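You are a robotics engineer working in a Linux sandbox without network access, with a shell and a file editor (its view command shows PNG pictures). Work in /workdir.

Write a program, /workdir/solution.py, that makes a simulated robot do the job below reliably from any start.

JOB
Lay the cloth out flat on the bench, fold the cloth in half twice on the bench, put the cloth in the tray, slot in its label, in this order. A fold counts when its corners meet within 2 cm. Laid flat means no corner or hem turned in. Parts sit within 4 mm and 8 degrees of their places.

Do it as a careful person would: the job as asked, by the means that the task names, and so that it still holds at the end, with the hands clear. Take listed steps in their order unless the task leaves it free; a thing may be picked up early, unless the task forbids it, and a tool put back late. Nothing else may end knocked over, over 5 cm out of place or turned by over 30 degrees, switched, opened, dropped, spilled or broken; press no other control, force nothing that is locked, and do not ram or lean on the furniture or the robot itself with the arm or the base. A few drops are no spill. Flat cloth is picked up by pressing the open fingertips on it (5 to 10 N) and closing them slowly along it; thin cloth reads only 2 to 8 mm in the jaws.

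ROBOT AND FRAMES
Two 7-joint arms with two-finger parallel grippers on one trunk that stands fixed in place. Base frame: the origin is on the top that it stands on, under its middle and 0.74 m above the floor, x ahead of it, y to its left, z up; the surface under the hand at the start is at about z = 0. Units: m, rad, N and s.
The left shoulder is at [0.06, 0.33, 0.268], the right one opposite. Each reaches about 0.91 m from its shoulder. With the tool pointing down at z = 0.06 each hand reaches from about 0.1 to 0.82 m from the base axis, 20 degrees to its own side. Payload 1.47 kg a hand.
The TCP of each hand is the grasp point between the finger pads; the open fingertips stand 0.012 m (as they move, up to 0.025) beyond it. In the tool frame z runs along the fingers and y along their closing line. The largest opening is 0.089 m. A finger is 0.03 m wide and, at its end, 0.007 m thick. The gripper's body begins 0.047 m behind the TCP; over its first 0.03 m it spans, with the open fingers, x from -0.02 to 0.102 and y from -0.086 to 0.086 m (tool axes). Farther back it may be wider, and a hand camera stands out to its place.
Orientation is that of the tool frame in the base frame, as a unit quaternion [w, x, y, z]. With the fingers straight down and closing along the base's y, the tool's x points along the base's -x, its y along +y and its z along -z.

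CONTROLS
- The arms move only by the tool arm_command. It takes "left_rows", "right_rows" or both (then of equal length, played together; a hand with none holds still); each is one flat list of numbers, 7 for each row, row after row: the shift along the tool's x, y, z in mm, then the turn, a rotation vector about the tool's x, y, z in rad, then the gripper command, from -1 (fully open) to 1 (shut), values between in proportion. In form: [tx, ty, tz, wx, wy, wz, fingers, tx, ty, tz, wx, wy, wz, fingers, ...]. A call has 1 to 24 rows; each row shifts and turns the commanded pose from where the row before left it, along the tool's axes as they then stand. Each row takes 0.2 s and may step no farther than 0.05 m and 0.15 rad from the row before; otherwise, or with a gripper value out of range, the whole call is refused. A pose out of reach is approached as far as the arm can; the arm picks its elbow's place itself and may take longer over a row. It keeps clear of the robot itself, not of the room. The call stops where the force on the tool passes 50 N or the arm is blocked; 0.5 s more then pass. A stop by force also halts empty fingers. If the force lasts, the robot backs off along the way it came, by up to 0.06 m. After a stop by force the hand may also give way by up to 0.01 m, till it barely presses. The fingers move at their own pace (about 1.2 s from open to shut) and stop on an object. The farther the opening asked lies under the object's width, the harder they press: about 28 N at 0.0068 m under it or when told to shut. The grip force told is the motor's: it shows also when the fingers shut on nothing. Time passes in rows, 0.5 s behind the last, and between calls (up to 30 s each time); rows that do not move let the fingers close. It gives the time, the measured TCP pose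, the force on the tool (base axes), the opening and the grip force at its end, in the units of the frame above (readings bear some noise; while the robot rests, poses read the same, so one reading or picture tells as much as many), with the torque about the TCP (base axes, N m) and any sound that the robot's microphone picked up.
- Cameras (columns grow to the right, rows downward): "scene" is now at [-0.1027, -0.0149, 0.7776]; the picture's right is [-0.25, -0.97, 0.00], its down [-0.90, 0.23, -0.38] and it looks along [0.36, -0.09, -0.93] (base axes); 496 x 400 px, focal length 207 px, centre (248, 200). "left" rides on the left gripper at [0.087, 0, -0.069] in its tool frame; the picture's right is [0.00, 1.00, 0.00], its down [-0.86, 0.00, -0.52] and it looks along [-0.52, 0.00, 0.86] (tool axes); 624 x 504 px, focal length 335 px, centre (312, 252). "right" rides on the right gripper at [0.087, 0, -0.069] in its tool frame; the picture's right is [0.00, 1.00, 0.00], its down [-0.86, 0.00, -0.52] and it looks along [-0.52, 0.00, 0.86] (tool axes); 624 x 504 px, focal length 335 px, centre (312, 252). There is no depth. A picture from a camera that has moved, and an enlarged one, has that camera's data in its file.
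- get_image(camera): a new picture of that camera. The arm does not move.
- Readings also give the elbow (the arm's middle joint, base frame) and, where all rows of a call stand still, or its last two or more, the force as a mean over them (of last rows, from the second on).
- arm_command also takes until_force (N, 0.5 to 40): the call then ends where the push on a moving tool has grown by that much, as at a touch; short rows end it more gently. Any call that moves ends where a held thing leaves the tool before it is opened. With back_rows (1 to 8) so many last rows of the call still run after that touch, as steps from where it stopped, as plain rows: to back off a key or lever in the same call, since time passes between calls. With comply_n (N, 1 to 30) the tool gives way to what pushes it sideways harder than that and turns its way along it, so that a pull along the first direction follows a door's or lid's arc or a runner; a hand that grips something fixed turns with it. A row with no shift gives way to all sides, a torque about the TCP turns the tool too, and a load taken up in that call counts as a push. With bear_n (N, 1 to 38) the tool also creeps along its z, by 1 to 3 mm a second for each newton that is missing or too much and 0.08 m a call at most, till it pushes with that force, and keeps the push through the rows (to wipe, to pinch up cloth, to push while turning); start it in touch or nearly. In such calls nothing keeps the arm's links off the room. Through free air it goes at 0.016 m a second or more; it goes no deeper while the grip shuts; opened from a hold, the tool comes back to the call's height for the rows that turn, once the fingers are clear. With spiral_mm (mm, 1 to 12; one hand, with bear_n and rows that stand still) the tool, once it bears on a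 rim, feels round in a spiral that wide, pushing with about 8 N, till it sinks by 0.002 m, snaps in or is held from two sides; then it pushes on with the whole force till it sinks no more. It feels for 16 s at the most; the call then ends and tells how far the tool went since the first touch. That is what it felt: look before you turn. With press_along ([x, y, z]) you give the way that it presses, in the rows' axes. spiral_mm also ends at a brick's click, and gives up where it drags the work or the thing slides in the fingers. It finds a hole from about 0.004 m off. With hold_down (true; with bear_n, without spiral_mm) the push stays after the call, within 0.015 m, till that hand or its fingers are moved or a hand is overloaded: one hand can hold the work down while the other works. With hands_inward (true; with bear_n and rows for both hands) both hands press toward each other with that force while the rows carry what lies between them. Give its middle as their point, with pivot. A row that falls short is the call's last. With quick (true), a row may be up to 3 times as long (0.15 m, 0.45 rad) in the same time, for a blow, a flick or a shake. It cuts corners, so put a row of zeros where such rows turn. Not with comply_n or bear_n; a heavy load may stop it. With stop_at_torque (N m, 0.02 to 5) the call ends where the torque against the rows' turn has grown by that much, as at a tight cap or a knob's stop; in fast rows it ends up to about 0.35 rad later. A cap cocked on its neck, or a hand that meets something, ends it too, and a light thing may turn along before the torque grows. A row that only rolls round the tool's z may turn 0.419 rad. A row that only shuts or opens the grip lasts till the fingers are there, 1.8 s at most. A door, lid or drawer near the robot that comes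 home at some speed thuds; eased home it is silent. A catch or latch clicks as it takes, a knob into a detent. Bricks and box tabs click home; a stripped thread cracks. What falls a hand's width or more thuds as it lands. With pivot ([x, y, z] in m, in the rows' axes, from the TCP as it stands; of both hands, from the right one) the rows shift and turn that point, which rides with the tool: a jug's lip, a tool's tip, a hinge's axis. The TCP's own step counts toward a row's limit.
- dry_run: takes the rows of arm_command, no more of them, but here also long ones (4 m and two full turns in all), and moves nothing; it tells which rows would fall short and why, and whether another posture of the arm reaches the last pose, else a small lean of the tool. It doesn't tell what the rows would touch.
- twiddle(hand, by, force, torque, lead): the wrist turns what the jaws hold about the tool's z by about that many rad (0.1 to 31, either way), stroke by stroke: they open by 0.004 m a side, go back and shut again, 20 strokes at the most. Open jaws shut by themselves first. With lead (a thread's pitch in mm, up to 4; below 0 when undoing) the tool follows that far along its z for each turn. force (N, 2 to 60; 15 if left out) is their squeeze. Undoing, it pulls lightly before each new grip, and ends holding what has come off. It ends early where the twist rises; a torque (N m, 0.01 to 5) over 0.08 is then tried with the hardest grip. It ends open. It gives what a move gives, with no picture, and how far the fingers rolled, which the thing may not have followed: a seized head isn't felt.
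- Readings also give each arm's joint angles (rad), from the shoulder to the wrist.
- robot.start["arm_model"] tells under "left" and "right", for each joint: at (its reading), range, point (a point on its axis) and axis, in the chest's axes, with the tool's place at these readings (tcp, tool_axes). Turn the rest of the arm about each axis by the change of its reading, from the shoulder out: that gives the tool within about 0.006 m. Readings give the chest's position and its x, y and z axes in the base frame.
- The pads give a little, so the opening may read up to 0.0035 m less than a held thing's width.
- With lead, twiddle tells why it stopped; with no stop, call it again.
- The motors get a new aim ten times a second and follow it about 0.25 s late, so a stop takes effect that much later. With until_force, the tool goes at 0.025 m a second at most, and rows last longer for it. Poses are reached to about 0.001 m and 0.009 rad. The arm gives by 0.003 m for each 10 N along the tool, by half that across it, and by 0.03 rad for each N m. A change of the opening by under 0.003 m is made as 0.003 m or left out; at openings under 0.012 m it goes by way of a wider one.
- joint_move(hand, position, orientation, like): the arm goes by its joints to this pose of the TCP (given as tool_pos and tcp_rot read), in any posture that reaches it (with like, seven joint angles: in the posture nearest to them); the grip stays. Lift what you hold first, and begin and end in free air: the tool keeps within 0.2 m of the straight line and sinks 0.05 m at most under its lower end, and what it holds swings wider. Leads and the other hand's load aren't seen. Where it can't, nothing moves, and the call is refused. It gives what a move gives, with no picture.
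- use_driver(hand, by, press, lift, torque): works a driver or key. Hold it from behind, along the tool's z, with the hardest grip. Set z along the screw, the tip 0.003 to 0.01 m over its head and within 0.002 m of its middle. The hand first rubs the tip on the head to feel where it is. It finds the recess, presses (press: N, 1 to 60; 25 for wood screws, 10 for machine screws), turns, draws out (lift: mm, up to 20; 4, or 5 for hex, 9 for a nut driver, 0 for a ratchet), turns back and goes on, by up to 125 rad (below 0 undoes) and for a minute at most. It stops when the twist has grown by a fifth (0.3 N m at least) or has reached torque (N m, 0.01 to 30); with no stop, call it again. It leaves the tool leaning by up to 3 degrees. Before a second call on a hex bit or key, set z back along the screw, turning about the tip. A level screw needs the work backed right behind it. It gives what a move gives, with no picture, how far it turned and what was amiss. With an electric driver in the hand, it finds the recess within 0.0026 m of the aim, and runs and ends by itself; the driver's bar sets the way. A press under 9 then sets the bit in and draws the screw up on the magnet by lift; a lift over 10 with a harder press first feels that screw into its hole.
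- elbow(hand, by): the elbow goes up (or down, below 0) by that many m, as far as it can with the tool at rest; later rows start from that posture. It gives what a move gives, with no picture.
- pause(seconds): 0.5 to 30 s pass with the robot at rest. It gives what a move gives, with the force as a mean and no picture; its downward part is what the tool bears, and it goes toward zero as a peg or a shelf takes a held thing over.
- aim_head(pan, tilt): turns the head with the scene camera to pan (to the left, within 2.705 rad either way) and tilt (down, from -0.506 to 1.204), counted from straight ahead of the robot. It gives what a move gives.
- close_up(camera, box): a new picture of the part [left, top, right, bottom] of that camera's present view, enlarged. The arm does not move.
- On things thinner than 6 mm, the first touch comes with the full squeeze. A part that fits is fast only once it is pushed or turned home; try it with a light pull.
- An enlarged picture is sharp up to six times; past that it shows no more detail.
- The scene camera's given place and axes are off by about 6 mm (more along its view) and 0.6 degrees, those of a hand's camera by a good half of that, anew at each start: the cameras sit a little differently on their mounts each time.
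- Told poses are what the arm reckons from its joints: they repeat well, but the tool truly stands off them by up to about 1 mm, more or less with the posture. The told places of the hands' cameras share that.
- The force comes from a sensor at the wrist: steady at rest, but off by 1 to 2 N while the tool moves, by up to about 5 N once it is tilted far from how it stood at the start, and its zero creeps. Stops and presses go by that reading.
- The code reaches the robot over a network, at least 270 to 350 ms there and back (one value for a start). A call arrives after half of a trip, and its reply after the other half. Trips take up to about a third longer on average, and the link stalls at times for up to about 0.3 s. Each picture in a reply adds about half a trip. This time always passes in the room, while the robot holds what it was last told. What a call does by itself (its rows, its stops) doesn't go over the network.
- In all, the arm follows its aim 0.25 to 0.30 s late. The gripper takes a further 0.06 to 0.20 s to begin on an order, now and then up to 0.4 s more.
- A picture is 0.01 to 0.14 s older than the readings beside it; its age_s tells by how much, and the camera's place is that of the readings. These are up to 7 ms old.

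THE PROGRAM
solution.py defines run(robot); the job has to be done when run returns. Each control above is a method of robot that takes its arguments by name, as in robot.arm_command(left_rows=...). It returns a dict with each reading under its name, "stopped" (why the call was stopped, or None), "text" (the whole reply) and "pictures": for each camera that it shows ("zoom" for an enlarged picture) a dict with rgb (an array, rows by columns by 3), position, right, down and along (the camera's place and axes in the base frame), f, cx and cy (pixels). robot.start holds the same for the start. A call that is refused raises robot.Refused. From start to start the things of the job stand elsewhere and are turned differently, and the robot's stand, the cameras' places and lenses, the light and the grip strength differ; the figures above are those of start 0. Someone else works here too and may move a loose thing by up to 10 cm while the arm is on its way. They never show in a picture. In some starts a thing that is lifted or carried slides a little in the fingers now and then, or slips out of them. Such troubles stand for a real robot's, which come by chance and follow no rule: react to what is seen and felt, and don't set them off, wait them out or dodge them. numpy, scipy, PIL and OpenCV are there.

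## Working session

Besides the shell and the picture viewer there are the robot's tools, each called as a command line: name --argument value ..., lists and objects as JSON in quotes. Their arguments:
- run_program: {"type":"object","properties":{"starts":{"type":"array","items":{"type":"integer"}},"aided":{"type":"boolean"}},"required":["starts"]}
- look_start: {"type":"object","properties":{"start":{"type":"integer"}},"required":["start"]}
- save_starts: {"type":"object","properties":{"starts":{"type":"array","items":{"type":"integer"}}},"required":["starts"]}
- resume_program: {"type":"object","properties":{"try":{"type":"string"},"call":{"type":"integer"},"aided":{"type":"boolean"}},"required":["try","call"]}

Start 0 reads:
time: 0.0
left_tool_pos: [0.3858, -0.0683, 0.3564]
left_tcp_rot: [0.0, 0.0, 1.0, 0.0]
left_wrist_force: [0.0, 0.0, 0.0]
left_moment: [0.0, 0.0, 0.0]
left_grip_width: 0.0888
left_finger_force: 0.1
left_joint angles: [0.845, 0.134, 0.045, 1.511, -0.007, 1.496, -2.251]
left_elbow: [0.119, 0.2601, 0.551]
right_tool_pos: [0.3904, -0.4211, 0.3447]
right_tcp_rot: [0.0, 0.001, 1.0, 0.0]
right_wrist_force: [0.0, 0.0, 0.0]
right_moment: [0.0, 0.0, 0.0]
right_grip_width: 0.0888
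right_finger_force: 0.0
right_joint angles: [-1.051, -0.574, 0.569, 2.133, 0.298, 1.511, 2.567]
right_elbow: [0.0239, -0.2102, 0.5381]
chest position: [0.0, -0.0001, 0.268]
chest axes: [[1.0, 0.0, 0.0], [0.0, 1.0, 0.0], [0.0, 0.0, 1.0]]
head pan, tilt: [-0.255, 1.185]
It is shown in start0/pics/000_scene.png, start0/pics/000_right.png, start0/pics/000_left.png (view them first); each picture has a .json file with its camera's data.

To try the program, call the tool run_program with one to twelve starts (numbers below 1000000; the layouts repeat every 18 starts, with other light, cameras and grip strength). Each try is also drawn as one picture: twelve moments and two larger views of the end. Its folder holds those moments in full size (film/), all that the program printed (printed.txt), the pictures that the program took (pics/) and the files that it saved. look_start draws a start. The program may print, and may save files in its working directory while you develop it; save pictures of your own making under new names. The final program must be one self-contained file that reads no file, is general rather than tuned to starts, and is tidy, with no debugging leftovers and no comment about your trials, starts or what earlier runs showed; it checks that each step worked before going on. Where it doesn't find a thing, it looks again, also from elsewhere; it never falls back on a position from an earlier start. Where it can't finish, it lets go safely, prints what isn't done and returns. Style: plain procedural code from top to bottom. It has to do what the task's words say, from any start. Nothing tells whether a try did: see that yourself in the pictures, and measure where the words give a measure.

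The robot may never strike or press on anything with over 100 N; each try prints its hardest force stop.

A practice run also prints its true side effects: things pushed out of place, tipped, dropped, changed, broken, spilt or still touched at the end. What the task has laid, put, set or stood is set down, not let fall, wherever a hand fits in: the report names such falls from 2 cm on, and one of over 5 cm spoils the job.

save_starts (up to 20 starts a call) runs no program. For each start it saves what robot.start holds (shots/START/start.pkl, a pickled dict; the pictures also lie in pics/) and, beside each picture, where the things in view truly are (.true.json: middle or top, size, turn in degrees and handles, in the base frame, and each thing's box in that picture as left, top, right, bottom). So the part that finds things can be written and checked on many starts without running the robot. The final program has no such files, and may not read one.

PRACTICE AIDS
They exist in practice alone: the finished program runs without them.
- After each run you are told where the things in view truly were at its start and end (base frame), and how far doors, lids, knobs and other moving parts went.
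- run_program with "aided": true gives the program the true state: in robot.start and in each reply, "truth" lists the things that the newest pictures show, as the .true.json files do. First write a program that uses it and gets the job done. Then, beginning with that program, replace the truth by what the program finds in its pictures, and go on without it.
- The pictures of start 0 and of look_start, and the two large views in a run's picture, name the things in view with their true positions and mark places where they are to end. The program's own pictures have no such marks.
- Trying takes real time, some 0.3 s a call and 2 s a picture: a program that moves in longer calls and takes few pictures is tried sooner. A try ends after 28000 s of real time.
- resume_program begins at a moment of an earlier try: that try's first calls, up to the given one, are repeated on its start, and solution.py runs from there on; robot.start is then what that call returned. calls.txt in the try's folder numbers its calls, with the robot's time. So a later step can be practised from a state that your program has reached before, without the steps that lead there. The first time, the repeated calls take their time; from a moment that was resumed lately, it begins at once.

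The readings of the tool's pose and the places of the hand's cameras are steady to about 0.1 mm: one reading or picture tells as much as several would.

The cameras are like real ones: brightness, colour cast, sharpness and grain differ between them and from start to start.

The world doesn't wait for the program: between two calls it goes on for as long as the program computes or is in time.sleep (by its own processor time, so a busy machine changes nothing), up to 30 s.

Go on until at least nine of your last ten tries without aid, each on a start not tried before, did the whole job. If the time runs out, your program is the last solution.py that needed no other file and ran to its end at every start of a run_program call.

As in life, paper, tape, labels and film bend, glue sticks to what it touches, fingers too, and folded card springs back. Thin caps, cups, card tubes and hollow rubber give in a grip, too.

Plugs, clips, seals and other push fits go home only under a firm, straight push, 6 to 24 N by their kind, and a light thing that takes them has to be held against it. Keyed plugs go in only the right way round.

```bash
cd /workdir; ls -laR . | head -50; cat start0/pics/*.json; nproc; free -g; python3 -c "import sys, numpy, scipy, cv2; print(sys.version, numpy.__version__, scipy.__version__, cv2.__version__)"
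```

```text
.:
total 16
drwxr-xr-x  4 agent agent 4096 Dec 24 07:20 .
drwxr-xr-x 22 root  root  4096 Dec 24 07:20 ..
drwxr-xr-x  2 agent agent 4096 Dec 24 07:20 pics
drwxr-xr-x  3 agent agent 4096 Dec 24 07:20 start0

./pics:
total 8
drwxr-xr-x 2 agent agent 4096 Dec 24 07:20 .
drwxr-xr-x 4 agent agent 4096 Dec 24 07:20 ..

./start0:
total 12
drwxr-xr-x 3 agent agent 4096 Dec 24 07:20 .
drwxr-xr-x 4 agent agent 4096 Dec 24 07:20 ..
drwxr-xr-x 2 agent agent 4096 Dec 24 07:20 pics

./start0/pics:
total 920
drwxr-xr-x 2 agent agent   4096 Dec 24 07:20 .
drwxr-xr-x 3 agent agent   4096 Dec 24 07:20 ..
-rw-r--r-- 1 agent agent    196 Jan  1  1970 000_left.json
-rw-r--r-- 1 agent agent 309977 Jan  1  1970 000_left.png
-rw-r--r-- 1 agent agent    196 Jan  1  1970 000_right.json
-rw-r--r-- 1 agent agent 315133 Jan  1  1970 000_right.png
-rw-r--r-- 1 agent agent    200 Jan  1  1970 000_scene.json
-rw-r--r-- 1 agent agent 293887 Jan  1  1970 000_scene.png
{"position": [0.2994, -0.0681, 0.4249], "right": [-0.0015, 1.0, 0.0011], "down": [0.8551, 0.0006, 0.5186], "along": [0.5186, 0.0018, -0.8551], "f": 335.3, "cx": 312.0, "cy": 252.0, "age_s": 0.041}{"position": [0.3029, -0.4211, 0.4141], "right": [0.0003, 1.0, 0.0012], "down": [0.8555, -0.0008, 0.5179], "along": [0.5179, 0.0008, -0.8555], "f": 335.3, "cx": 312.0, "cy": 252.0, "age_s": 0.034}{"position": [-0.1027, -0.0149, 0.7776], "right": [-0.2514, -0.9679, 0.0], "down": [-0.8967, 0.2329, -0.3763], "along": [0.3643, -0.0946, -0.9265], "f": 207.4, "cx": 248.0, "cy": 200.0, "age_s": 0.04}2
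               total        used        free      shared  buff/cache   available
Mem:               3           0           3           0           0           3
Swap:              0           0           0
3.13.15 (main, Aug  5 2026, 12:25:43) [GCC 15.3.0] 2.3.5 1.16.1 4.12.0
```

View /workdir/start0/pics/000_scene.png

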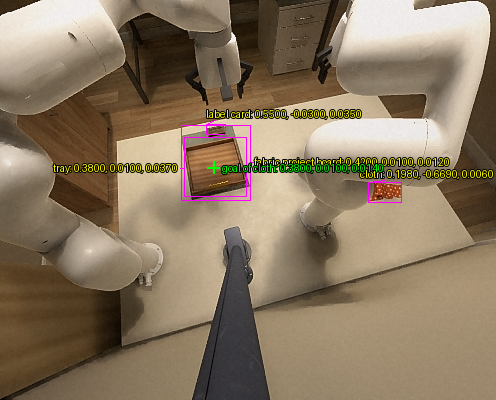

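View /workdir/start0/pics/000_right.png

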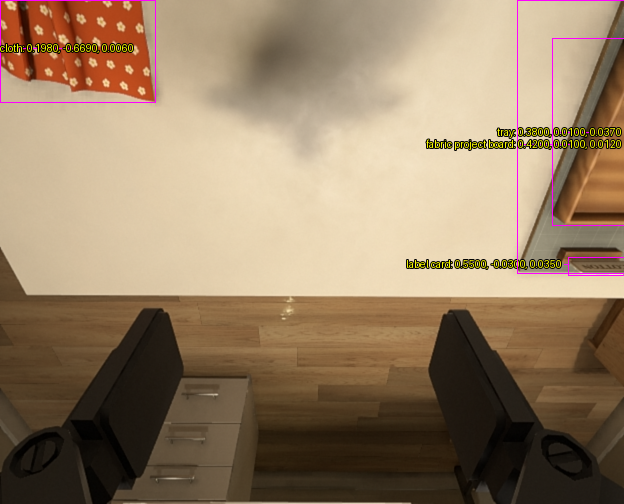

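View /workdir/start0/pics/000_left.png

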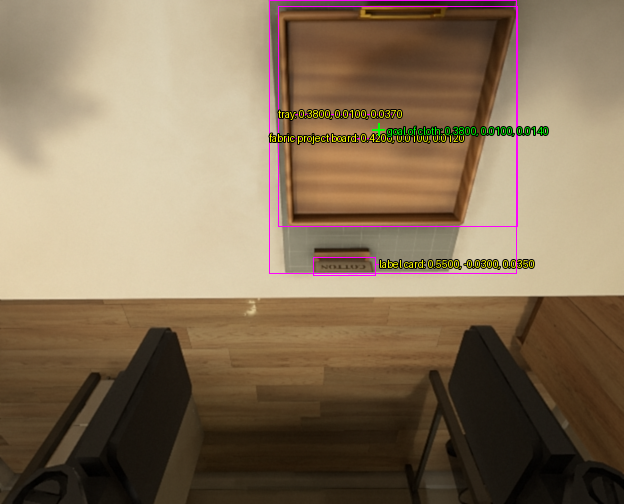

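save_starts --starts '[0,1,2,3,4,5,6,7,8,9,10,11,12,13,14,15,16,17]'

```text
shots/0: start.pkl, pics/000_scene.true.json, pics/000_right.true.json, pics/000_left.true.json
shots/1: start.pkl, pics/000_scene.true.json, pics/000_right.true.json, pics/000_left.true.json
shots/2: start.pkl, pics/000_scene.true.json, pics/000_right.true.json, pics/000_left.true.json
shots/3: start.pkl, pics/000_scene.true.json, pics/000_right.true.json, pics/000_left.true.json
shots/4: start.pkl, pics/000_scene.true.json, pics/000_right.true.json, pics/000_left.true.json
shots/5: start.pkl, pics/000_scene.true.json, pics/000_right.true.json, pics/000_left.true.json
shots/6: start.pkl, pics/000_scene.true.json, pics/000_right.true.json, pics/000_left.true.json
shots/7: start.pkl, pics/000_scene.true.json, pics/000_right.true.json, pics/000_left.true.json
shots/8: start.pkl, pics/000_scene.true.json, pics/000_right.true.json, pics/000_left.true.json
shots/9: start.pkl, pics/000_scene.true.json, pics/000_right.true.json, pics/000_left.true.json
shots/10: start.pkl, pics/000_scene.true.json, pics/000_right.true.json, pics/000_left.true.json
shots/11: start.pkl, pics/000_scene.true.json, pics/000_right.true.json, pics/000_left.true.json
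shots/12: start.pkl, pics/000_scene.true.json, pics/000_right.true.json, pics/000_left.true.json
shots/13: start.pkl, pics/000_scene.true.json, pics/000_right.true.json, pics/000_left.true.json
shots/14: start.pkl, pics/000_scene.true.json, pics/000_right.true.json, pics/000_left.true.json
shots/15: start.pkl, pics/000_scene.true.json, pics/000_right.true.json, pics/000_left.true.json
shots/16: start.pkl, pics/000_scene.true.json, pics/000_right.true.json, pics/000_left.true.json
shots/17: start.pkl, pics/000_scene.true.json, pics/000_right.true.json, pics/000_left.true.json
```

```bash
cd /workdir; ls shots/0/pics; cat shots/0/pics/*.true.json; python3 -c "
import pickle
s=pickle.load(open('shots/0/start.pkl','rb'))
for k,v in s.items():
    if k=='pictures':
        for c,p in v.items(): print(c,{a:(b if a!='rgb' else b.shape) for a,b in p.items()})
    else: print(k,':',v)
"
```

```text
000_left.json
000_left.png
000_left.true.json
000_right.json
000_right.png
000_right.true.json
000_scene.json
000_scene.png
000_scene.true.json
{"time_s": 0.0, "things": [{"name": "cloth", "centre": [0.198, -0.669, 0.006], "corners": [[0.356, -0.597, 0.005], [0.068, -0.557, 0.001], [0.05, -0.694, 0.001], [0.308, -0.799, 0.003]], "top_z": 0.03, "own_corners": [[0.308, -0.799, 0.003], [0.356, -0.597, 0.005], [0.068, -0.557, 0.001], [0.05, -0.694, 0.001]], "lies_open": 0.6}, {"name": "bench", "top": [0.225, -0.22, 0.0], "size": [1.28, 0.81], "yaw": 90.0}, {"name": "tray", "top": [0.38, 0.01, 0.014], "size": [0.208, 0.208], "yaw": 90.0}, {"name": "label card", "centre": [0.55, -0.03, 0.035], "size": [0.082, 0.053, 0.002], "yaw": 90.0, "tilt": 90, "foot_top_z": [0.009, 0.062], "box": [313, 257, 375, 275]}, {"name": "tray", "centre": [0.38, 0.01, 0.037], "size": [0.224, 0.225, 0.056], "yaw":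 90.0, "tilt": 0, "foot_top_z": [0.009, 0.065], "box": [278, 6, 517, 226]}, {"name": "fabric project board", "centre": [0.42, 0.01, 0.012], "size": [0.245, 0.33, 0.023], "yaw": 90.0, "tilt": 0, "foot_top_z": [0.0, 0.023], "box": [269, 0, 516, 273]}]}{"time_s": 0.0, "things": [{"name": "cloth", "centre": [0.198, -0.669, 0.006], "corners": [[0.356, -0.597, 0.005], [0.068, -0.557, 0.001], [0.05, -0.694, 0.001], [0.308, -0.799, 0.003]], "top_z": 0.03, "own_corners": [[0.308, -0.799, 0.003], [0.356, -0.597, 0.005], [0.068, -0.557, 0.001], [0.05, -0.694, 0.001]], "lies_open": 0.6, "box": [0, 0, 155, 102]}, {"name": "bench", "top": [0.225, -0.22, 0.0], "size": [1.28, 0.81], "yaw": 90.0}, {"name": "tray", "top": [0.38, 0.01, 0.014], "size": [0.208, 0.208], "yaw": 90.0}, {"name": "label card", "centre": [0.55, -0.03, 0.035], "size": [0.082, 0.053, 0.002], "yaw": 90.0, "tilt": 90, "foot_top_z": [0.009, 0.062], "box": [568, 257, 624, 275]}, {"name": "tray", "centre": [0.38, 0.01, 0.037], "size": [0.224, 0.225, 0.056], "yaw": 90.0, "tilt": 0, "foot_top_z": [0.009, 0.065], "box": [552, 38, 624, 225]}, {"name": "fabric project board", "centre": [0.42, 0.01, 0.012], "size": [0.245, 0.33, 0.023], "yaw": 90.0, "tilt": 0, "foot_top_z": [0.0, 0.023], "box": [517, 0, 624, 273]}]}{"time_s": 0.0, "things": [{"name": "cloth", "centre": [0.198, -0.669, 0.006], "corners": [[0.356, -0.597, 0.005], [0.068, -0.557, 0.001], [0.05, -0.694, 0.001], [0.308, -0.799, 0.003]], "top_z": 0.03, "own_corners": [[0.308, -0.799, 0.003], [0.356, -0.597, 0.005], [0.068, -0.557, 0.001], [0.05, -0.694, 0.001]], "lies_open": 0.6, "box": [368, 182, 401, 202]}, {"name": "bench", "top": [0.225, -0.22, 0.0], "size": [1.28, 0.81], "yaw": 90.0}, {"name": "tray", "top": [0.38, 0.01, 0.014], "size": [0.208, 0.208], "yaw": 90.0},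 {"name": "label card", "centre": [0.55, -0.03, 0.035], "size": [0.082, 0.053, 0.002], "yaw": 90.0, "tilt": 90, "foot_top_z": [0.009, 0.062], "box": [206, 124, 225, 134]}, {"name": "tray", "centre": [0.38, 0.01, 0.037], "size": [0.224, 0.225, 0.056], "yaw": 90.0, "tilt": 0, "foot_top_z": [0.009, 0.065], "box": [184, 137, 246, 196]}, {"name": "fabric project board", "centre": [0.42, 0.01, 0.012], "size": [0.245, 0.33, 0.023], "yaw": 90.0, "tilt": 0, "foot_top_z": [0.0, 0.023], "box": [181, 125, 250, 200]}]}stopped : None
text : time: 0.0
left_tool_pos: [0.3858, -0.0683, 0.3564]
left_tcp_rot: [0.0, 0.0, 1.0, 0.0]
left_wrist_force: [0.0, 0.0, 0.0]
left_moment: [0.0, 0.0, 0.0]
left_grip_width: 0.0888
left_finger_force: 0.1
left_joint angles: [0.845, 0.134, 0.045, 1.511, -0.007, 1.496, -2.251]
left_elbow: [0.119, 0.2601, 0.551]
right_tool_pos: [0.3904, -0.4211, 0.3447]
right_tcp_rot: [0.0, 0.001, 1.0, 0.0]
right_wrist_force: [0.0, 0.0, 0.0]
right_moment: [0.0, 0.0, 0.0]
right_grip_width: 0.0888
right_finger_force: 0.0
right_joint angles: [-1.051, -0.574, 0.569, 2.133, 0.298, 1.511, 2.567]
right_elbow: [0.0239, -0.2102, 0.5381]
chest position: [0.0, -0.0001, 0.268]
chest axes: [[1.0, 0.0, 0.0], [0.0, 1.0, 0.0], [0.0, 0.0, 1.0]]
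head pan, tilt: [-0.255, 1.185]
time : 0.0
left_tool_pos : [0.3858, -0.0683, 0.3564]
left_tcp_rot : [0.0, 0.0, 1.0, 0.0]
left_wrist_force : [0.0, 0.0, 0.0]
left_moment : [0.0, 0.0, 0.0]
left_grip_width : 0.0888
left_finger_force : 0.1
left_joint angles : [0.845, 0.134, 0.045, 1.511, -0.007, 1.496, -2.251]
left_elbow : [0.119, 0.2601, 0.551]
right_tool_pos : [0.3904, -0.4211, 0.3447]
right_tcp_rot : [0.0, 0.001, 1.0, 0.0]
right_wrist_force : [0.0, 0.0, 0.0]
right_moment : [0.0, 0.0, 0.0]
right_grip_width : 0.0888
right_finger_force : 0.0
right_joint angles : [-1.051, -0.574, 0.569, 2.133, 0.298, 1.511, 2.567]
right_elbow : [0.0239, -0.2102, 0.5381]
chest position : [0.0, -0.0001, 0.268]
chest axes : [[1.0, 0.0, 0.0], [0.0, 1.0, 0.0], [0.0, 0.0, 1.0]]
head pan, tilt : [-0.255, 1.185]
scene {'position': array([-0.1027, -0.0149,  0.7776]), 'right': array([-0.2514, -0.9679,  0.    ]), 'down': array([-0.8967,  0.2329, -0.3763]), 'along': array([ 0.3643, -0.0946, -0.9265]), 'f': 207.4, 'cx': 248.0, 'cy': 200.0, 'age_s': 0.04, 'rgb': (400, 496, 3)}
right {'position': array([ 0.3029, -0.4211,  0.4141]), 'right': array([3.0e-04, 1.0e+00, 1.2e-03]), 'down': array([ 8.555e-01, -8.000e-04,  5.179e-01]), 'along': array([ 5.179e-01,  8.000e-04, -8.555e-01]), 'f': 335.3, 'cx': 312.0, 'cy': 252.0, 'age_s': 0.034, 'rgb': (504, 624, 3)}
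left {'position': array([ 0.2994, -0.0681,  0.4249]), 'right': array([-0.0015,  1.    ,  0.0011]), 'down': array([8.551e-01, 6.000e-04, 5.186e-01]), 'along': array([ 0.5186,  0.0018, -0.8551]), 'f': 335.3, 'cx': 312.0, 'cy': 252.0, 'age_s': 0.041, 'rgb': (504, 624, 3)}
arm_model : {'left': {'at': [0.84404, 0.13422, 0.04608, 1.51128, -0.00663, 1.49645, -2.25095], 'range': [[-3.05433, 3.05433], [-2.02458, 2.05949], [-3.05433, 3.05433], [-0.05236, 3.15905], [-3.05433, 3.05433], [-1.65806, 3.10669], [-3.05433, 3.05433]], 'point': [[0.06, 0.33, 0.0], [0.06, 0.33, 0.0], [0.0861, 0.3007, 0.2904], [0.1188, 0.2602, 0.2834], [0.3377, -0.0094, 0.3351], [0.3377, -0.0094, 0.3351], [0.3856, -0.0684, 0.2381]], 'axis': [[0.0, 0.0, -1.0], [0.7474, 0.6644, 0.0], [-0.0889, 0.1001, -0.991], [0.7769, 0.6296, -0.0062], [-0.6275, 0.775, 0.0745], [0.7772, 0.6292, 0.0005], [-0.0003, -0.0004, 1.0]], 'slides': [False, False, False, False, False, False, False], 'tcp': [0.3856, -0.0684, 0.0883], 'tool_axes': [[-1.0, -0.0004, -0.0003], [-0.0004, 1.0, 0.0004], [0.0003, 0.0004, -1.0]]}, 'right': {'at': [-1.05086, -0.57474, 0.56898, 2.13262, 0.2981, 1.51163, 2.56651], 'range': [[-3.05433, 3.05433], [-2.02458, 2.05949], [-3.05433, 3.05433], [-0.05236, 3.15905], [-3.05433, 3.05433], [-1.65806, 3.10669], [-3.05433, 3.05433]], 'point': [[0.06, -0.33, 0.0], [0.06, -0.33, 0.0], [-0.0191, -0.1918, 0.246], [0.0239, -0.2099, 0.27], [0.3266, -0.3796, 0.3236], [0.3266, -0.3796, 0.3236], [0.3903, -0.421, 0.2265]], 'axis': [[0.0, 0.0, 1.0], [0.8679, 0.4968, 0.0], [-0.2701, 0.4718, 0.8393], [0.5064, 0.811, -0.2929], [0.8369, -0.5441, -0.0596], [0.5451, 0.8384, 0.0003], [-0.0002, 0.0005, -1.0]], 'slides': [False, False, False, False, False, False, False], 'tcp': [0.3903, -0.4209, 0.0767], 'tool_axes': [[-1.0, 0.0015,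 0.0002], [0.0015, 1.0, 0.0005], [-0.0002, 0.0005, -1.0]]}}
```

```bash
cd /workdir; python3 -c "
import json,pickle
for i in range(18):
    seen={}
    for c in ['scene','left','right']:
        d=json.load(open(f'shots/{i}/pics/000_{c}.true.json'))
        th=d if isinstance(d,list) else d.get('things',d)
        for t in th:
            seen[t['name']]=t
    s=pickle.load(open(f'shots/{i}/start.pkl','rb'))
    print(i, s['left_tool_pos'], s['right_tool_pos'], s['pictures']['scene']['position'])
    for n,t in seen.items():
        print('   ',{k:v for k,v in t.items() if k!='box'})
"
python3 -c "
from PIL import Image
W=Image.new('RGB',(496*3,400*3))
for j in range(2):
    for i in range(9):
        W.paste(Image.open(f'/workdir/shots/{j*9+i}/pics/000_scene.png'),((i%3)*496,(i//3)*400))
    W.save(f'/workdir/pics/scenes{j}.png')
"
```

```text
0 [0.3858, -0.0683, 0.3564] [0.3904, -0.4211, 0.3447] [-0.1027 -0.0149  0.7776]
    {'name': 'cloth', 'centre': [0.198, -0.669, 0.006], 'corners': [[0.356, -0.597, 0.005], [0.068, -0.557, 0.001], [0.05, -0.694, 0.001], [0.308, -0.799, 0.003]], 'top_z': 0.03, 'own_corners': [[0.308, -0.799, 0.003], [0.356, -0.597, 0.005], [0.068, -0.557, 0.001], [0.05, -0.694, 0.001]], 'lies_open': 0.6}
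    {'name': 'bench', 'top': [0.225, -0.22, 0.0], 'size': [1.28, 0.81], 'yaw': 90.0}
    {'name': 'tray', 'centre': [0.38, 0.01, 0.037], 'size': [0.224, 0.225, 0.056], 'yaw': 90.0, 'tilt': 0, 'foot_top_z': [0.009, 0.065]}
    {'name': 'label card', 'centre': [0.55, -0.03, 0.035], 'size': [0.082, 0.053, 0.002], 'yaw': 90.0, 'tilt': 90, 'foot_top_z': [0.009, 0.062]}
    {'name': 'fabric project board', 'centre': [0.42, 0.01, 0.012], 'size': [0.245, 0.33, 0.023], 'yaw': 90.0, 'tilt': 0, 'foot_top_z': [0.0, 0.023]}
1 [0.4616, -0.0304, 0.3465] [0.3756, -0.5293, 0.326] [-0.1047 -0.0106  0.7755]
    {'name': 'cloth', 'centre': [0.209, -0.663, 0.006], 'corners': [[0.367, -0.728, 0.003], [0.317, -0.526, 0.005], [0.043, -0.624, 0.001], [0.091, -0.754, 0.001]], 'top_z': 0.03, 'own_corners': [[0.367, -0.728, 0.003], [0.317, -0.526, 0.005], [0.043, -0.624, 0.001], [0.091, -0.754, 0.001]], 'lies_open': 0.6}
    {'name': 'bench', 'top': [0.225, -0.22, 0.0], 'size': [1.28, 0.81], 'yaw': 90.0}
    {'name': 'tray', 'centre': [0.38, 0.01, 0.037], 'size': [0.224, 0.225, 0.056], 'yaw': 90.0, 'tilt': 0, 'foot_top_z': [0.009, 0.065]}
    {'name': 'label card', 'centre': [0.55, -0.03, 0.035], 'size': [0.082, 0.053, 0.002], 'yaw': 90.0, 'tilt': 90, 'foot_top_z': [0.009, 0.062]}
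    {'name': 'fabric project board', 'centre': [0.42, 0.01, 0.012], 'size': [0.245, 0.33, 0.023], 'yaw': 90.0, 'tilt': 0, 'foot_top_z': [0.0, 0.023]}
2 [0.3886, -0.0455, 0.3243] [0.3899, -0.5086, 0.2921] [-0.1027 -0.0131  0.7772]
    {'name': 'cloth', 'centre': [0.197, -0.636, 0.006], 'corners': [[0.326, -0.749, 0.003], [0.343, -0.542, 0.005], [0.053, -0.545, 0.001], [0.055, -0.684, 0.001]], 'top_z': 0.03, 'own_corners': [[0.326, -0.749, 0.003], [0.343, -0.542, 0.005], [0.053, -0.545, 0.001], [0.055, -0.684, 0.001]], 'lies_open': 0.59}
    {'name': 'bench', 'top': [0.225, -0.22, 0.0], 'size': [1.28, 0.81], 'yaw': 90.0}
    {'name': 'tray', 'centre': [0.38, 0.01, 0.037], 'size': [0.224, 0.225, 0.056], 'yaw': 90.0, 'tilt': 0, 'foot_top_z': [0.009, 0.065]}
    {'name': 'label card', 'centre': [0.55, -0.03, 0.035], 'size': [0.082, 0.053, 0.002], 'yaw': 90.0, 'tilt': 90, 'foot_top_z': [0.009, 0.062]}
    {'name': 'fabric project board', 'centre': [0.42, 0.01, 0.012], 'size': [0.245, 0.33, 0.023], 'yaw': 90.0, 'tilt': 0, 'foot_top_z': [0.0, 0.023]}
3 [0.4128, 0.3055, 0.2692] [0.4468, -0.1194, 0.2513] [-0.0977 -0.0109  0.7807]
    {'name': 'cloth', 'centre': [0.294, -0.287, 0.006], 'corners': [[0.447, -0.204, 0.005], [0.156, -0.186, 0.001], [0.148, -0.324, 0.001], [0.414, -0.409, 0.003]], 'top_z': 0.03, 'own_corners': [[0.414, -0.409, 0.003], [0.447, -0.204, 0.005], [0.156, -0.186, 0.001], [0.148, -0.324, 0.001]], 'lies_open': 0.6}
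    {'name': 'bench', 'top': [0.225, 0.18, 0.0], 'size': [1.28, 0.81], 'yaw': 90.0}
    {'name': 'tray', 'centre': [0.38, 0.41, 0.037], 'size': [0.224, 0.225, 0.056], 'yaw': 90.0, 'tilt': 0, 'foot_top_z': [0.009, 0.065]}
    {'name': 'label card', 'centre': [0.55, 0.37, 0.035], 'size': [0.082, 0.053, 0.002], 'yaw': 90.0, 'tilt': 90, 'foot_top_z': [0.009, 0.062]}
    {'name': 'fabric project board', 'centre': [0.42, 0.41, 0.012], 'size': [0.245, 0.33, 0.023], 'yaw': 90.0, 'tilt': 0, 'foot_top_z': [0.0, 0.023]}
4 [0.4916, -0.0021, 0.31] [0.3537, -0.4141, 0.3247] [-0.1049 -0.0078  0.7751]
    {'name': 'cloth', 'centre': [0.213, -0.71, 0.006], 'corners': [[0.365, -0.625, 0.005], [0.075, -0.61, 0.001], [0.068, -0.747, 0.001], [0.334, -0.832, 0.003]], 'top_z': 0.03, 'own_corners': [[0.334, -0.832, 0.003], [0.365, -0.625, 0.005], [0.075, -0.61, 0.001], [0.068, -0.747, 0.001]], 'lies_open': 0.59}
    {'name': 'bench', 'top': [0.225, -0.22, 0.0], 'size': [1.28, 0.81], 'yaw': 90.0}
    {'name': 'tray', 'centre': [0.38, 0.01, 0.037], 'size': [0.224, 0.225, 0.056], 'yaw': 90.0, 'tilt': 0, 'foot_top_z': [0.009, 0.065]}
    {'name': 'label card', 'centre': [0.55, -0.03, 0.035], 'size': [0.082, 0.053, 0.002], 'yaw': 90.0, 'tilt': 90, 'foot_top_z': [0.009, 0.062]}
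    {'name': 'fabric project board', 'centre': [0.42, 0.01, 0.012], 'size': [0.245, 0.33, 0.023], 'yaw': 90.0, 'tilt': 0, 'foot_top_z': [0.0, 0.023]}
5 [0.4617, -0.0308, 0.3285] [0.4198, -0.4844, 0.2523] [-0.103  -0.0072  0.7763]
    {'name': 'cloth', 'centre': [0.219, -0.745, 0.006], 'corners': [[0.356, -0.848, 0.003], [0.357, -0.639, 0.005], [0.068, -0.665, 0.001], [0.081, -0.803, 0.001]], 'top_z': 0.03, 'own_corners': [[0.356, -0.848, 0.003], [0.357, -0.639, 0.005], [0.068, -0.665, 0.001], [0.081, -0.803, 0.001]], 'lies_open': 0.6}
    {'name': 'bench', 'top': [0.225, -0.22, 0.0], 'size': [1.28, 0.81], 'yaw': 90.0}
    {'name': 'tray', 'centre': [0.38, 0.01, 0.037], 'size': [0.224, 0.225, 0.056], 'yaw': 90.0, 'tilt': 0, 'foot_top_z': [0.009, 0.065]}
    {'name': 'label card', 'centre': [0.55, -0.03, 0.035], 'size': [0.082, 0.053, 0.002], 'yaw': 90.0, 'tilt': 90, 'foot_top_z': [0.009, 0.062]}
    {'name': 'fabric project board', 'centre': [0.42, 0.01, 0.012], 'size': [0.245, 0.33, 0.023], 'yaw': 90.0, 'tilt': 0, 'foot_top_z': [0.0, 0.023]}
6 [0.3848, -0.0734, 0.3338] [0.4331, -0.4726, 0.2549] [-0.1034 -0.007   0.776 ]
    {'name': 'cloth', 'centre': [0.229, -0.733, 0.006], 'corners': [[0.385, -0.655, 0.005], [0.096, -0.626, 0.001], [0.083, -0.764, 0.001], [0.345, -0.859, 0.003]], 'top_z': 0.03, 'own_corners': [[0.345, -0.859, 0.003], [0.385, -0.655, 0.005], [0.096, -0.626, 0.001], [0.083, -0.764, 0.001]], 'lies_open': 0.6}
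    {'name': 'bench', 'top': [0.225, -0.22, 0.0], 'size': [1.28, 0.81], 'yaw': 90.0}
    {'name': 'tray', 'centre': [0.38, 0.01, 0.037], 'size': [0.224, 0.225, 0.056], 'yaw': 90.0, 'tilt': 0, 'foot_top_z': [0.009, 0.065]}
    {'name': 'label card', 'centre': [0.55, -0.03, 0.035], 'size': [0.082, 0.053, 0.002], 'yaw': 90.0, 'tilt': 90, 'foot_top_z': [0.009, 0.062]}
    {'name': 'fabric project board', 'centre': [0.42, 0.01, 0.012], 'size': [0.245, 0.33, 0.023], 'yaw': 90.0, 'tilt': 0, 'foot_top_z': [0.0, 0.023]}
7 [0.4621, -0.0174, 0.3028] [0.4149, -0.4877, 0.3229] [-0.1038 -0.0056  0.7756]
    {'name': 'cloth', 'centre': [0.292, -0.7, 0.006], 'corners': [[0.433, -0.796, 0.003], [0.425, -0.588, 0.005], [0.137, -0.628, 0.001], [0.157, -0.765, 0.001]], 'top_z': 0.031, 'own_corners': [[0.433, -0.796, 0.003], [0.425, -0.588, 0.005], [0.137, -0.628, 0.001], [0.157, -0.765, 0.001]], 'lies_open': 0.59}
    {'name': 'bench', 'top': [0.225, -0.22, 0.0], 'size': [1.28, 0.81], 'yaw': 90.0}
    {'name': 'tray', 'centre': [0.38, 0.01, 0.037], 'size': [0.224, 0.225, 0.056], 'yaw': 90.0, 'tilt': 0, 'foot_top_z': [0.009, 0.065]}
    {'name': 'label card', 'centre': [0.55, -0.03, 0.035], 'size': [0.082, 0.053, 0.002], 'yaw': 90.0, 'tilt': 90, 'foot_top_z': [0.009, 0.062]}
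    {'name': 'fabric project board', 'centre': [0.42, 0.01, 0.012], 'size': [0.245, 0.33, 0.023], 'yaw': 90.0, 'tilt': 0, 'foot_top_z': [0.0, 0.023]}
8 [0.462, -0.0255, 0.2773] [0.3994, -0.5011, 0.3011] [-0.1026 -0.0064  0.7765]
    {'name': 'cloth', 'centre': [0.24, -0.714, 0.006], 'corners': [[0.379, -0.815, 0.003], [0.378, -0.607, 0.005], [0.088, -0.636, 0.001], [0.103, -0.774, 0.001]], 'top_z': 0.03, 'own_corners': [[0.379, -0.815, 0.003], [0.378, -0.607, 0.005], [0.088, -0.636, 0.001], [0.103, -0.774, 0.001]], 'lies_open': 0.59}
    {'name': 'bench', 'top': [0.225, -0.22, 0.0], 'size': [1.28, 0.81], 'yaw': 90.0}
    {'name': 'tray', 'centre': [0.38, 0.01, 0.037], 'size': [0.224, 0.225, 0.056], 'yaw': 90.0, 'tilt': 0, 'foot_top_z': [0.009, 0.065]}
    {'name': 'label card', 'centre': [0.55, -0.03, 0.035], 'size': [0.082, 0.053, 0.002], 'yaw': 90.0, 'tilt': 90, 'foot_top_z': [0.009, 0.062]}
    {'name': 'fabric project board', 'centre': [0.42, 0.01, 0.012], 'size': [0.245, 0.33, 0.023], 'yaw': 90.0, 'tilt': 0, 'foot_top_z': [0.0, 0.023]}
9 [0.3898, -0.0392, 0.2958] [0.3573, -0.3967, 0.3158] [-0.1011 -0.0083  0.7779]
    {'name': 'cloth', 'centre': [0.208, -0.737, 0.006], 'corners': [[0.337, -0.85, 0.003], [0.354, -0.642, 0.005], [0.063, -0.646, 0.001], [0.066, -0.785, 0.001]], 'top_z': 0.031, 'own_corners': [[0.337, -0.85, 0.003], [0.354, -0.642, 0.005], [0.063, -0.646, 0.001], [0.066, -0.785, 0.001]], 'lies_open': 0.6}
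    {'name': 'bench', 'top': [0.225, -0.22, 0.0], 'size': [1.28, 0.81], 'yaw': 90.0}
    {'name': 'tray', 'centre': [0.38, 0.01, 0.037], 'size': [0.224, 0.225, 0.056], 'yaw': 90.0, 'tilt': 0, 'foot_top_z': [0.009, 0.065]}
    {'name': 'label card', 'centre': [0.55, -0.03, 0.035], 'size': [0.082, 0.053, 0.002], 'yaw': 90.0, 'tilt': 90, 'foot_top_z': [0.009, 0.062]}
    {'name': 'fabric project board', 'centre': [0.42, 0.01, 0.012], 'size': [0.245, 0.33, 0.023], 'yaw': 90.0, 'tilt': 0, 'foot_top_z': [0.0, 0.023]}
10 [0.3863, -0.0638, 0.3309] [0.3199, -0.4208, 0.2565] [-0.1042 -0.0067  0.7754]
    {'name': 'cloth', 'centre': [0.184, -0.716, 0.006], 'corners': [[0.318, -0.822, 0.003], [0.325, -0.614, 0.005], [0.035, -0.633, 0.001], [0.044, -0.772, 0.001]], 'top_z': 0.03, 'own_corners': [[0.318, -0.822, 0.003], [0.325, -0.614, 0.005], [0.035, -0.633, 0.001], [0.044, -0.772, 0.001]], 'lies_open': 0.6}
    {'name': 'bench', 'top': [0.225, -0.22, 0.0], 'size': [1.28, 0.81], 'yaw': 90.0}
    {'name': 'tray', 'centre': [0.38, 0.01, 0.037], 'size': [0.224, 0.225, 0.056], 'yaw': 90.0, 'tilt': 0, 'foot_top_z': [0.009, 0.065]}
    {'name': 'label card', 'centre': [0.55, -0.03, 0.035], 'size': [0.082, 0.053, 0.002], 'yaw': 90.0, 'tilt': 90, 'foot_top_z': [0.009, 0.062]}
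    {'name': 'fabric project board', 'centre': [0.42, 0.01, 0.012], 'size': [0.245, 0.33, 0.023], 'yaw': 90.0, 'tilt': 0, 'foot_top_z': [0.0, 0.023]}
11 [0.3851, -0.0702, 0.3329] [0.4374, -0.4527, 0.3223] [-0.1025 -0.0139  0.7775]
    {'name': 'cloth', 'centre': [0.179, -0.651, 0.006], 'corners': [[0.332, -0.567, 0.005], [0.042, -0.549, 0.001], [0.033, -0.686, 0.001], [0.299, -0.772, 0.003]], 'top_z': 0.03, 'own_corners': [[0.299, -0.772, 0.003], [0.332, -0.567, 0.005], [0.042, -0.549, 0.001], [0.033, -0.686, 0.001]], 'lies_open': 0.6}
    {'name': 'bench', 'top': [0.225, -0.22, 0.0], 'size': [1.28, 0.81], 'yaw': 90.0}
    {'name': 'tray', 'centre': [0.38, 0.01, 0.037], 'size': [0.224, 0.225, 0.056], 'yaw': 90.0, 'tilt': 0, 'foot_top_z': [0.009, 0.065]}
    {'name': 'label card', 'centre': [0.55, -0.03, 0.035], 'size': [0.082, 0.053, 0.002], 'yaw': 90.0, 'tilt': 90, 'foot_top_z': [0.009, 0.062]}
    {'name': 'fabric project board', 'centre': [0.42, 0.01, 0.012], 'size': [0.245, 0.33, 0.023], 'yaw': 90.0, 'tilt': 0, 'foot_top_z': [0.0, 0.023]}
12 [0.4545, -0.0875, 0.2912] [0.4278, -0.4765, 0.2874] [-0.0992 -0.0086  0.7793]
    {'name': 'cloth', 'centre': [0.183, -0.711, 0.006], 'corners': [[0.332, -0.62, 0.005], [0.041, -0.617, 0.001], [0.04, -0.755, 0.001], [0.309, -0.827, 0.003]], 'top_z': 0.03, 'own_corners': [[0.309, -0.827, 0.003], [0.332, -0.62, 0.005], [0.041, -0.617, 0.001], [0.04, -0.755, 0.001]], 'lies_open': 0.6}
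    {'name': 'bench', 'top': [0.225, -0.22, 0.0], 'size': [1.28, 0.81], 'yaw': 90.0}
    {'name': 'tray', 'centre': [0.38, 0.01, 0.037], 'size': [0.224, 0.225, 0.056], 'yaw': 90.0, 'tilt': 0, 'foot_top_z': [0.009, 0.065]}
    {'name': 'label card', 'centre': [0.55, -0.03, 0.035], 'size': [0.082, 0.053, 0.002], 'yaw': 90.0, 'tilt': 90, 'foot_top_z': [0.009, 0.062]}
    {'name': 'fabric project board', 'centre': [0.42, 0.01, 0.012], 'size': [0.245, 0.33, 0.023], 'yaw': 90.0, 'tilt': 0, 'foot_top_z': [0.0, 0.023]}
13 [0.4614, -0.0378, 0.2275] [0.3796, -0.394, 0.3327] [-0.1039 -0.0062  0.7756]
    {'name': 'cloth', 'centre': [0.228, -0.731, 0.006], 'corners': [[0.387, -0.66, 0.005], [0.101, -0.62, 0.001], [0.08, -0.756, 0.001], [0.337, -0.863, 0.003]], 'top_z': 0.03, 'own_corners': [[0.337, -0.863, 0.003], [0.387, -0.66, 0.005], [0.101, -0.62, 0.001], [0.08, -0.756, 0.001]], 'lies_open': 0.6}
    {'name': 'bench', 'top': [0.225, -0.22, 0.0], 'size': [1.28, 0.81], 'yaw': 90.0}
    {'name': 'tray', 'centre': [0.38, 0.01, 0.037], 'size': [0.224, 0.225, 0.056], 'yaw': 90.0, 'tilt': 0, 'foot_top_z': [0.009, 0.065]}
    {'name': 'label card', 'centre': [0.55, -0.03, 0.035], 'size': [0.082, 0.053, 0.002], 'yaw': 90.0, 'tilt': 90, 'foot_top_z': [0.009, 0.062]}
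    {'name': 'fabric project board', 'centre': [0.42, 0.01, 0.012], 'size': [0.245, 0.33, 0.023], 'yaw': 90.0, 'tilt': 0, 'foot_top_z': [0.0, 0.023]}
14 [0.4619, -0.0149, 0.2671] [0.3878, -0.4548, 0.3428] [-0.1026 -0.0086  0.7767]
    {'name': 'cloth', 'centre': [0.193, -0.7, 0.006], 'corners': [[0.328, -0.806, 0.003], [0.333, -0.597, 0.005], [0.043, -0.617, 0.001], [0.054, -0.755, 0.001]], 'top_z': 0.031, 'own_corners': [[0.328, -0.806, 0.003], [0.333, -0.597, 0.005], [0.043, -0.617, 0.001], [0.054, -0.755, 0.001]], 'lies_open': 0.59}
    {'name': 'bench', 'top': [0.225, -0.22, 0.0], 'size': [1.28, 0.81], 'yaw': 90.0}
    {'name': 'tray', 'centre': [0.38, 0.01, 0.037], 'size': [0.224, 0.225, 0.056], 'yaw': 90.0, 'tilt': 0, 'foot_top_z': [0.009, 0.065]}
    {'name': 'label card', 'centre': [0.55, -0.03, 0.035], 'size': [0.082, 0.053, 0.002], 'yaw': 90.0, 'tilt': 90, 'foot_top_z': [0.009, 0.062]}
    {'name': 'fabric project board', 'centre': [0.42, 0.01, 0.012], 'size': [0.245, 0.33, 0.023], 'yaw': 90.0, 'tilt': 0, 'foot_top_z': [0.0, 0.023]}
15 [0.389, -0.0445, 0.3344] [0.3495, -0.4547, 0.2709] [-0.103  -0.0084  0.7764]
    {'name': 'cloth', 'centre': [0.222, -0.624, 0.006], 'corners': [[0.36, -0.726, 0.003], [0.36, -0.518, 0.005], [0.071, -0.545, 0.001], [0.084, -0.682, 0.001]], 'top_z': 0.03, 'own_corners': [[0.36, -0.726, 0.003], [0.36, -0.518, 0.005], [0.071, -0.545, 0.001], [0.084, -0.682, 0.001]], 'lies_open': 0.6}
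    {'name': 'bench', 'top': [0.225, -0.22, 0.0], 'size': [1.28, 0.81], 'yaw': 90.0}
    {'name': 'tray', 'centre': [0.38, 0.01, 0.037], 'size': [0.224, 0.225, 0.056], 'yaw': 90.0, 'tilt': 0, 'foot_top_z': [0.009, 0.065]}
    {'name': 'label card', 'centre': [0.55, -0.03, 0.035], 'size': [0.082, 0.053, 0.002], 'yaw': 90.0, 'tilt': 90, 'foot_top_z': [0.009, 0.062]}
    {'name': 'fabric project board', 'centre': [0.42, 0.01, 0.012], 'size': [0.245, 0.33, 0.023], 'yaw': 90.0, 'tilt': 0, 'foot_top_z': [0.0, 0.023]}
16 [0.3859, -0.0647, 0.2853] [0.4027, -0.4948, 0.2707] [-0.1026 -0.0142  0.7775]
    {'name': 'cloth', 'centre': [0.205, -0.676, 0.006], 'corners': [[0.342, -0.778, 0.003], [0.343, -0.57, 0.005], [0.054, -0.597, 0.001], [0.067, -0.734, 0.001]], 'top_z': 0.03, 'own_corners': [[0.342, -0.778, 0.003], [0.343, -0.57, 0.005], [0.054, -0.597, 0.001], [0.067, -0.734, 0.001]], 'lies_open': 0.59}
    {'name': 'bench', 'top': [0.225, -0.22, 0.0], 'size': [1.28, 0.81], 'yaw': 90.0}
    {'name': 'tray', 'centre': [0.38, 0.01, 0.037], 'size': [0.224, 0.225, 0.056], 'yaw': 90.0, 'tilt': 0, 'foot_top_z': [0.009, 0.065]}
    {'name': 'label card', 'centre': [0.55, -0.03, 0.035], 'size': [0.082, 0.053, 0.002], 'yaw': 90.0, 'tilt': 90, 'foot_top_z': [0.009, 0.062]}
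    {'name': 'fabric project board', 'centre': [0.42, 0.01, 0.012], 'size': [0.245, 0.33, 0.023], 'yaw': 90.0, 'tilt': 0, 'foot_top_z': [0.0, 0.023]}
17 [0.4597, -0.0542, 0.2486] [0.3998, -0.5013, 0.2967] [-0.1009 -0.0094  0.7781]
    {'name': 'cloth', 'centre': [0.229, -0.706, 0.006], 'corners': [[0.383, -0.78, 0.003], [0.343, -0.575, 0.005], [0.065, -0.658, 0.001], [0.105, -0.789, 0.001]], 'top_z': 0.031, 'own_corners': [[0.383, -0.78, 0.003], [0.343, -0.575, 0.005], [0.065, -0.658, 0.001], [0.105, -0.789, 0.001]], 'lies_open': 0.59}
    {'name': 'bench', 'top': [0.225, -0.22, 0.0], 'size': [1.28, 0.81], 'yaw': 90.0}
    {'name': 'tray', 'centre': [0.38, 0.01, 0.037], 'size': [0.224, 0.225, 0.056], 'yaw': 90.0, 'tilt': 0, 'foot_top_z': [0.009, 0.065]}
    {'name': 'label card', 'centre': [0.55, -0.03, 0.035], 'size': [0.082, 0.053, 0.002], 'yaw': 90.0, 'tilt': 90, 'foot_top_z': [0.009, 0.062]}
    {'name': 'fabric project board', 'centre': [0.42, 0.01, 0.012], 'size': [0.245, 0.33, 0.023], 'yaw': 90.0, 'tilt': 0, 'foot_top_z': [0.0, 0.023]}
```

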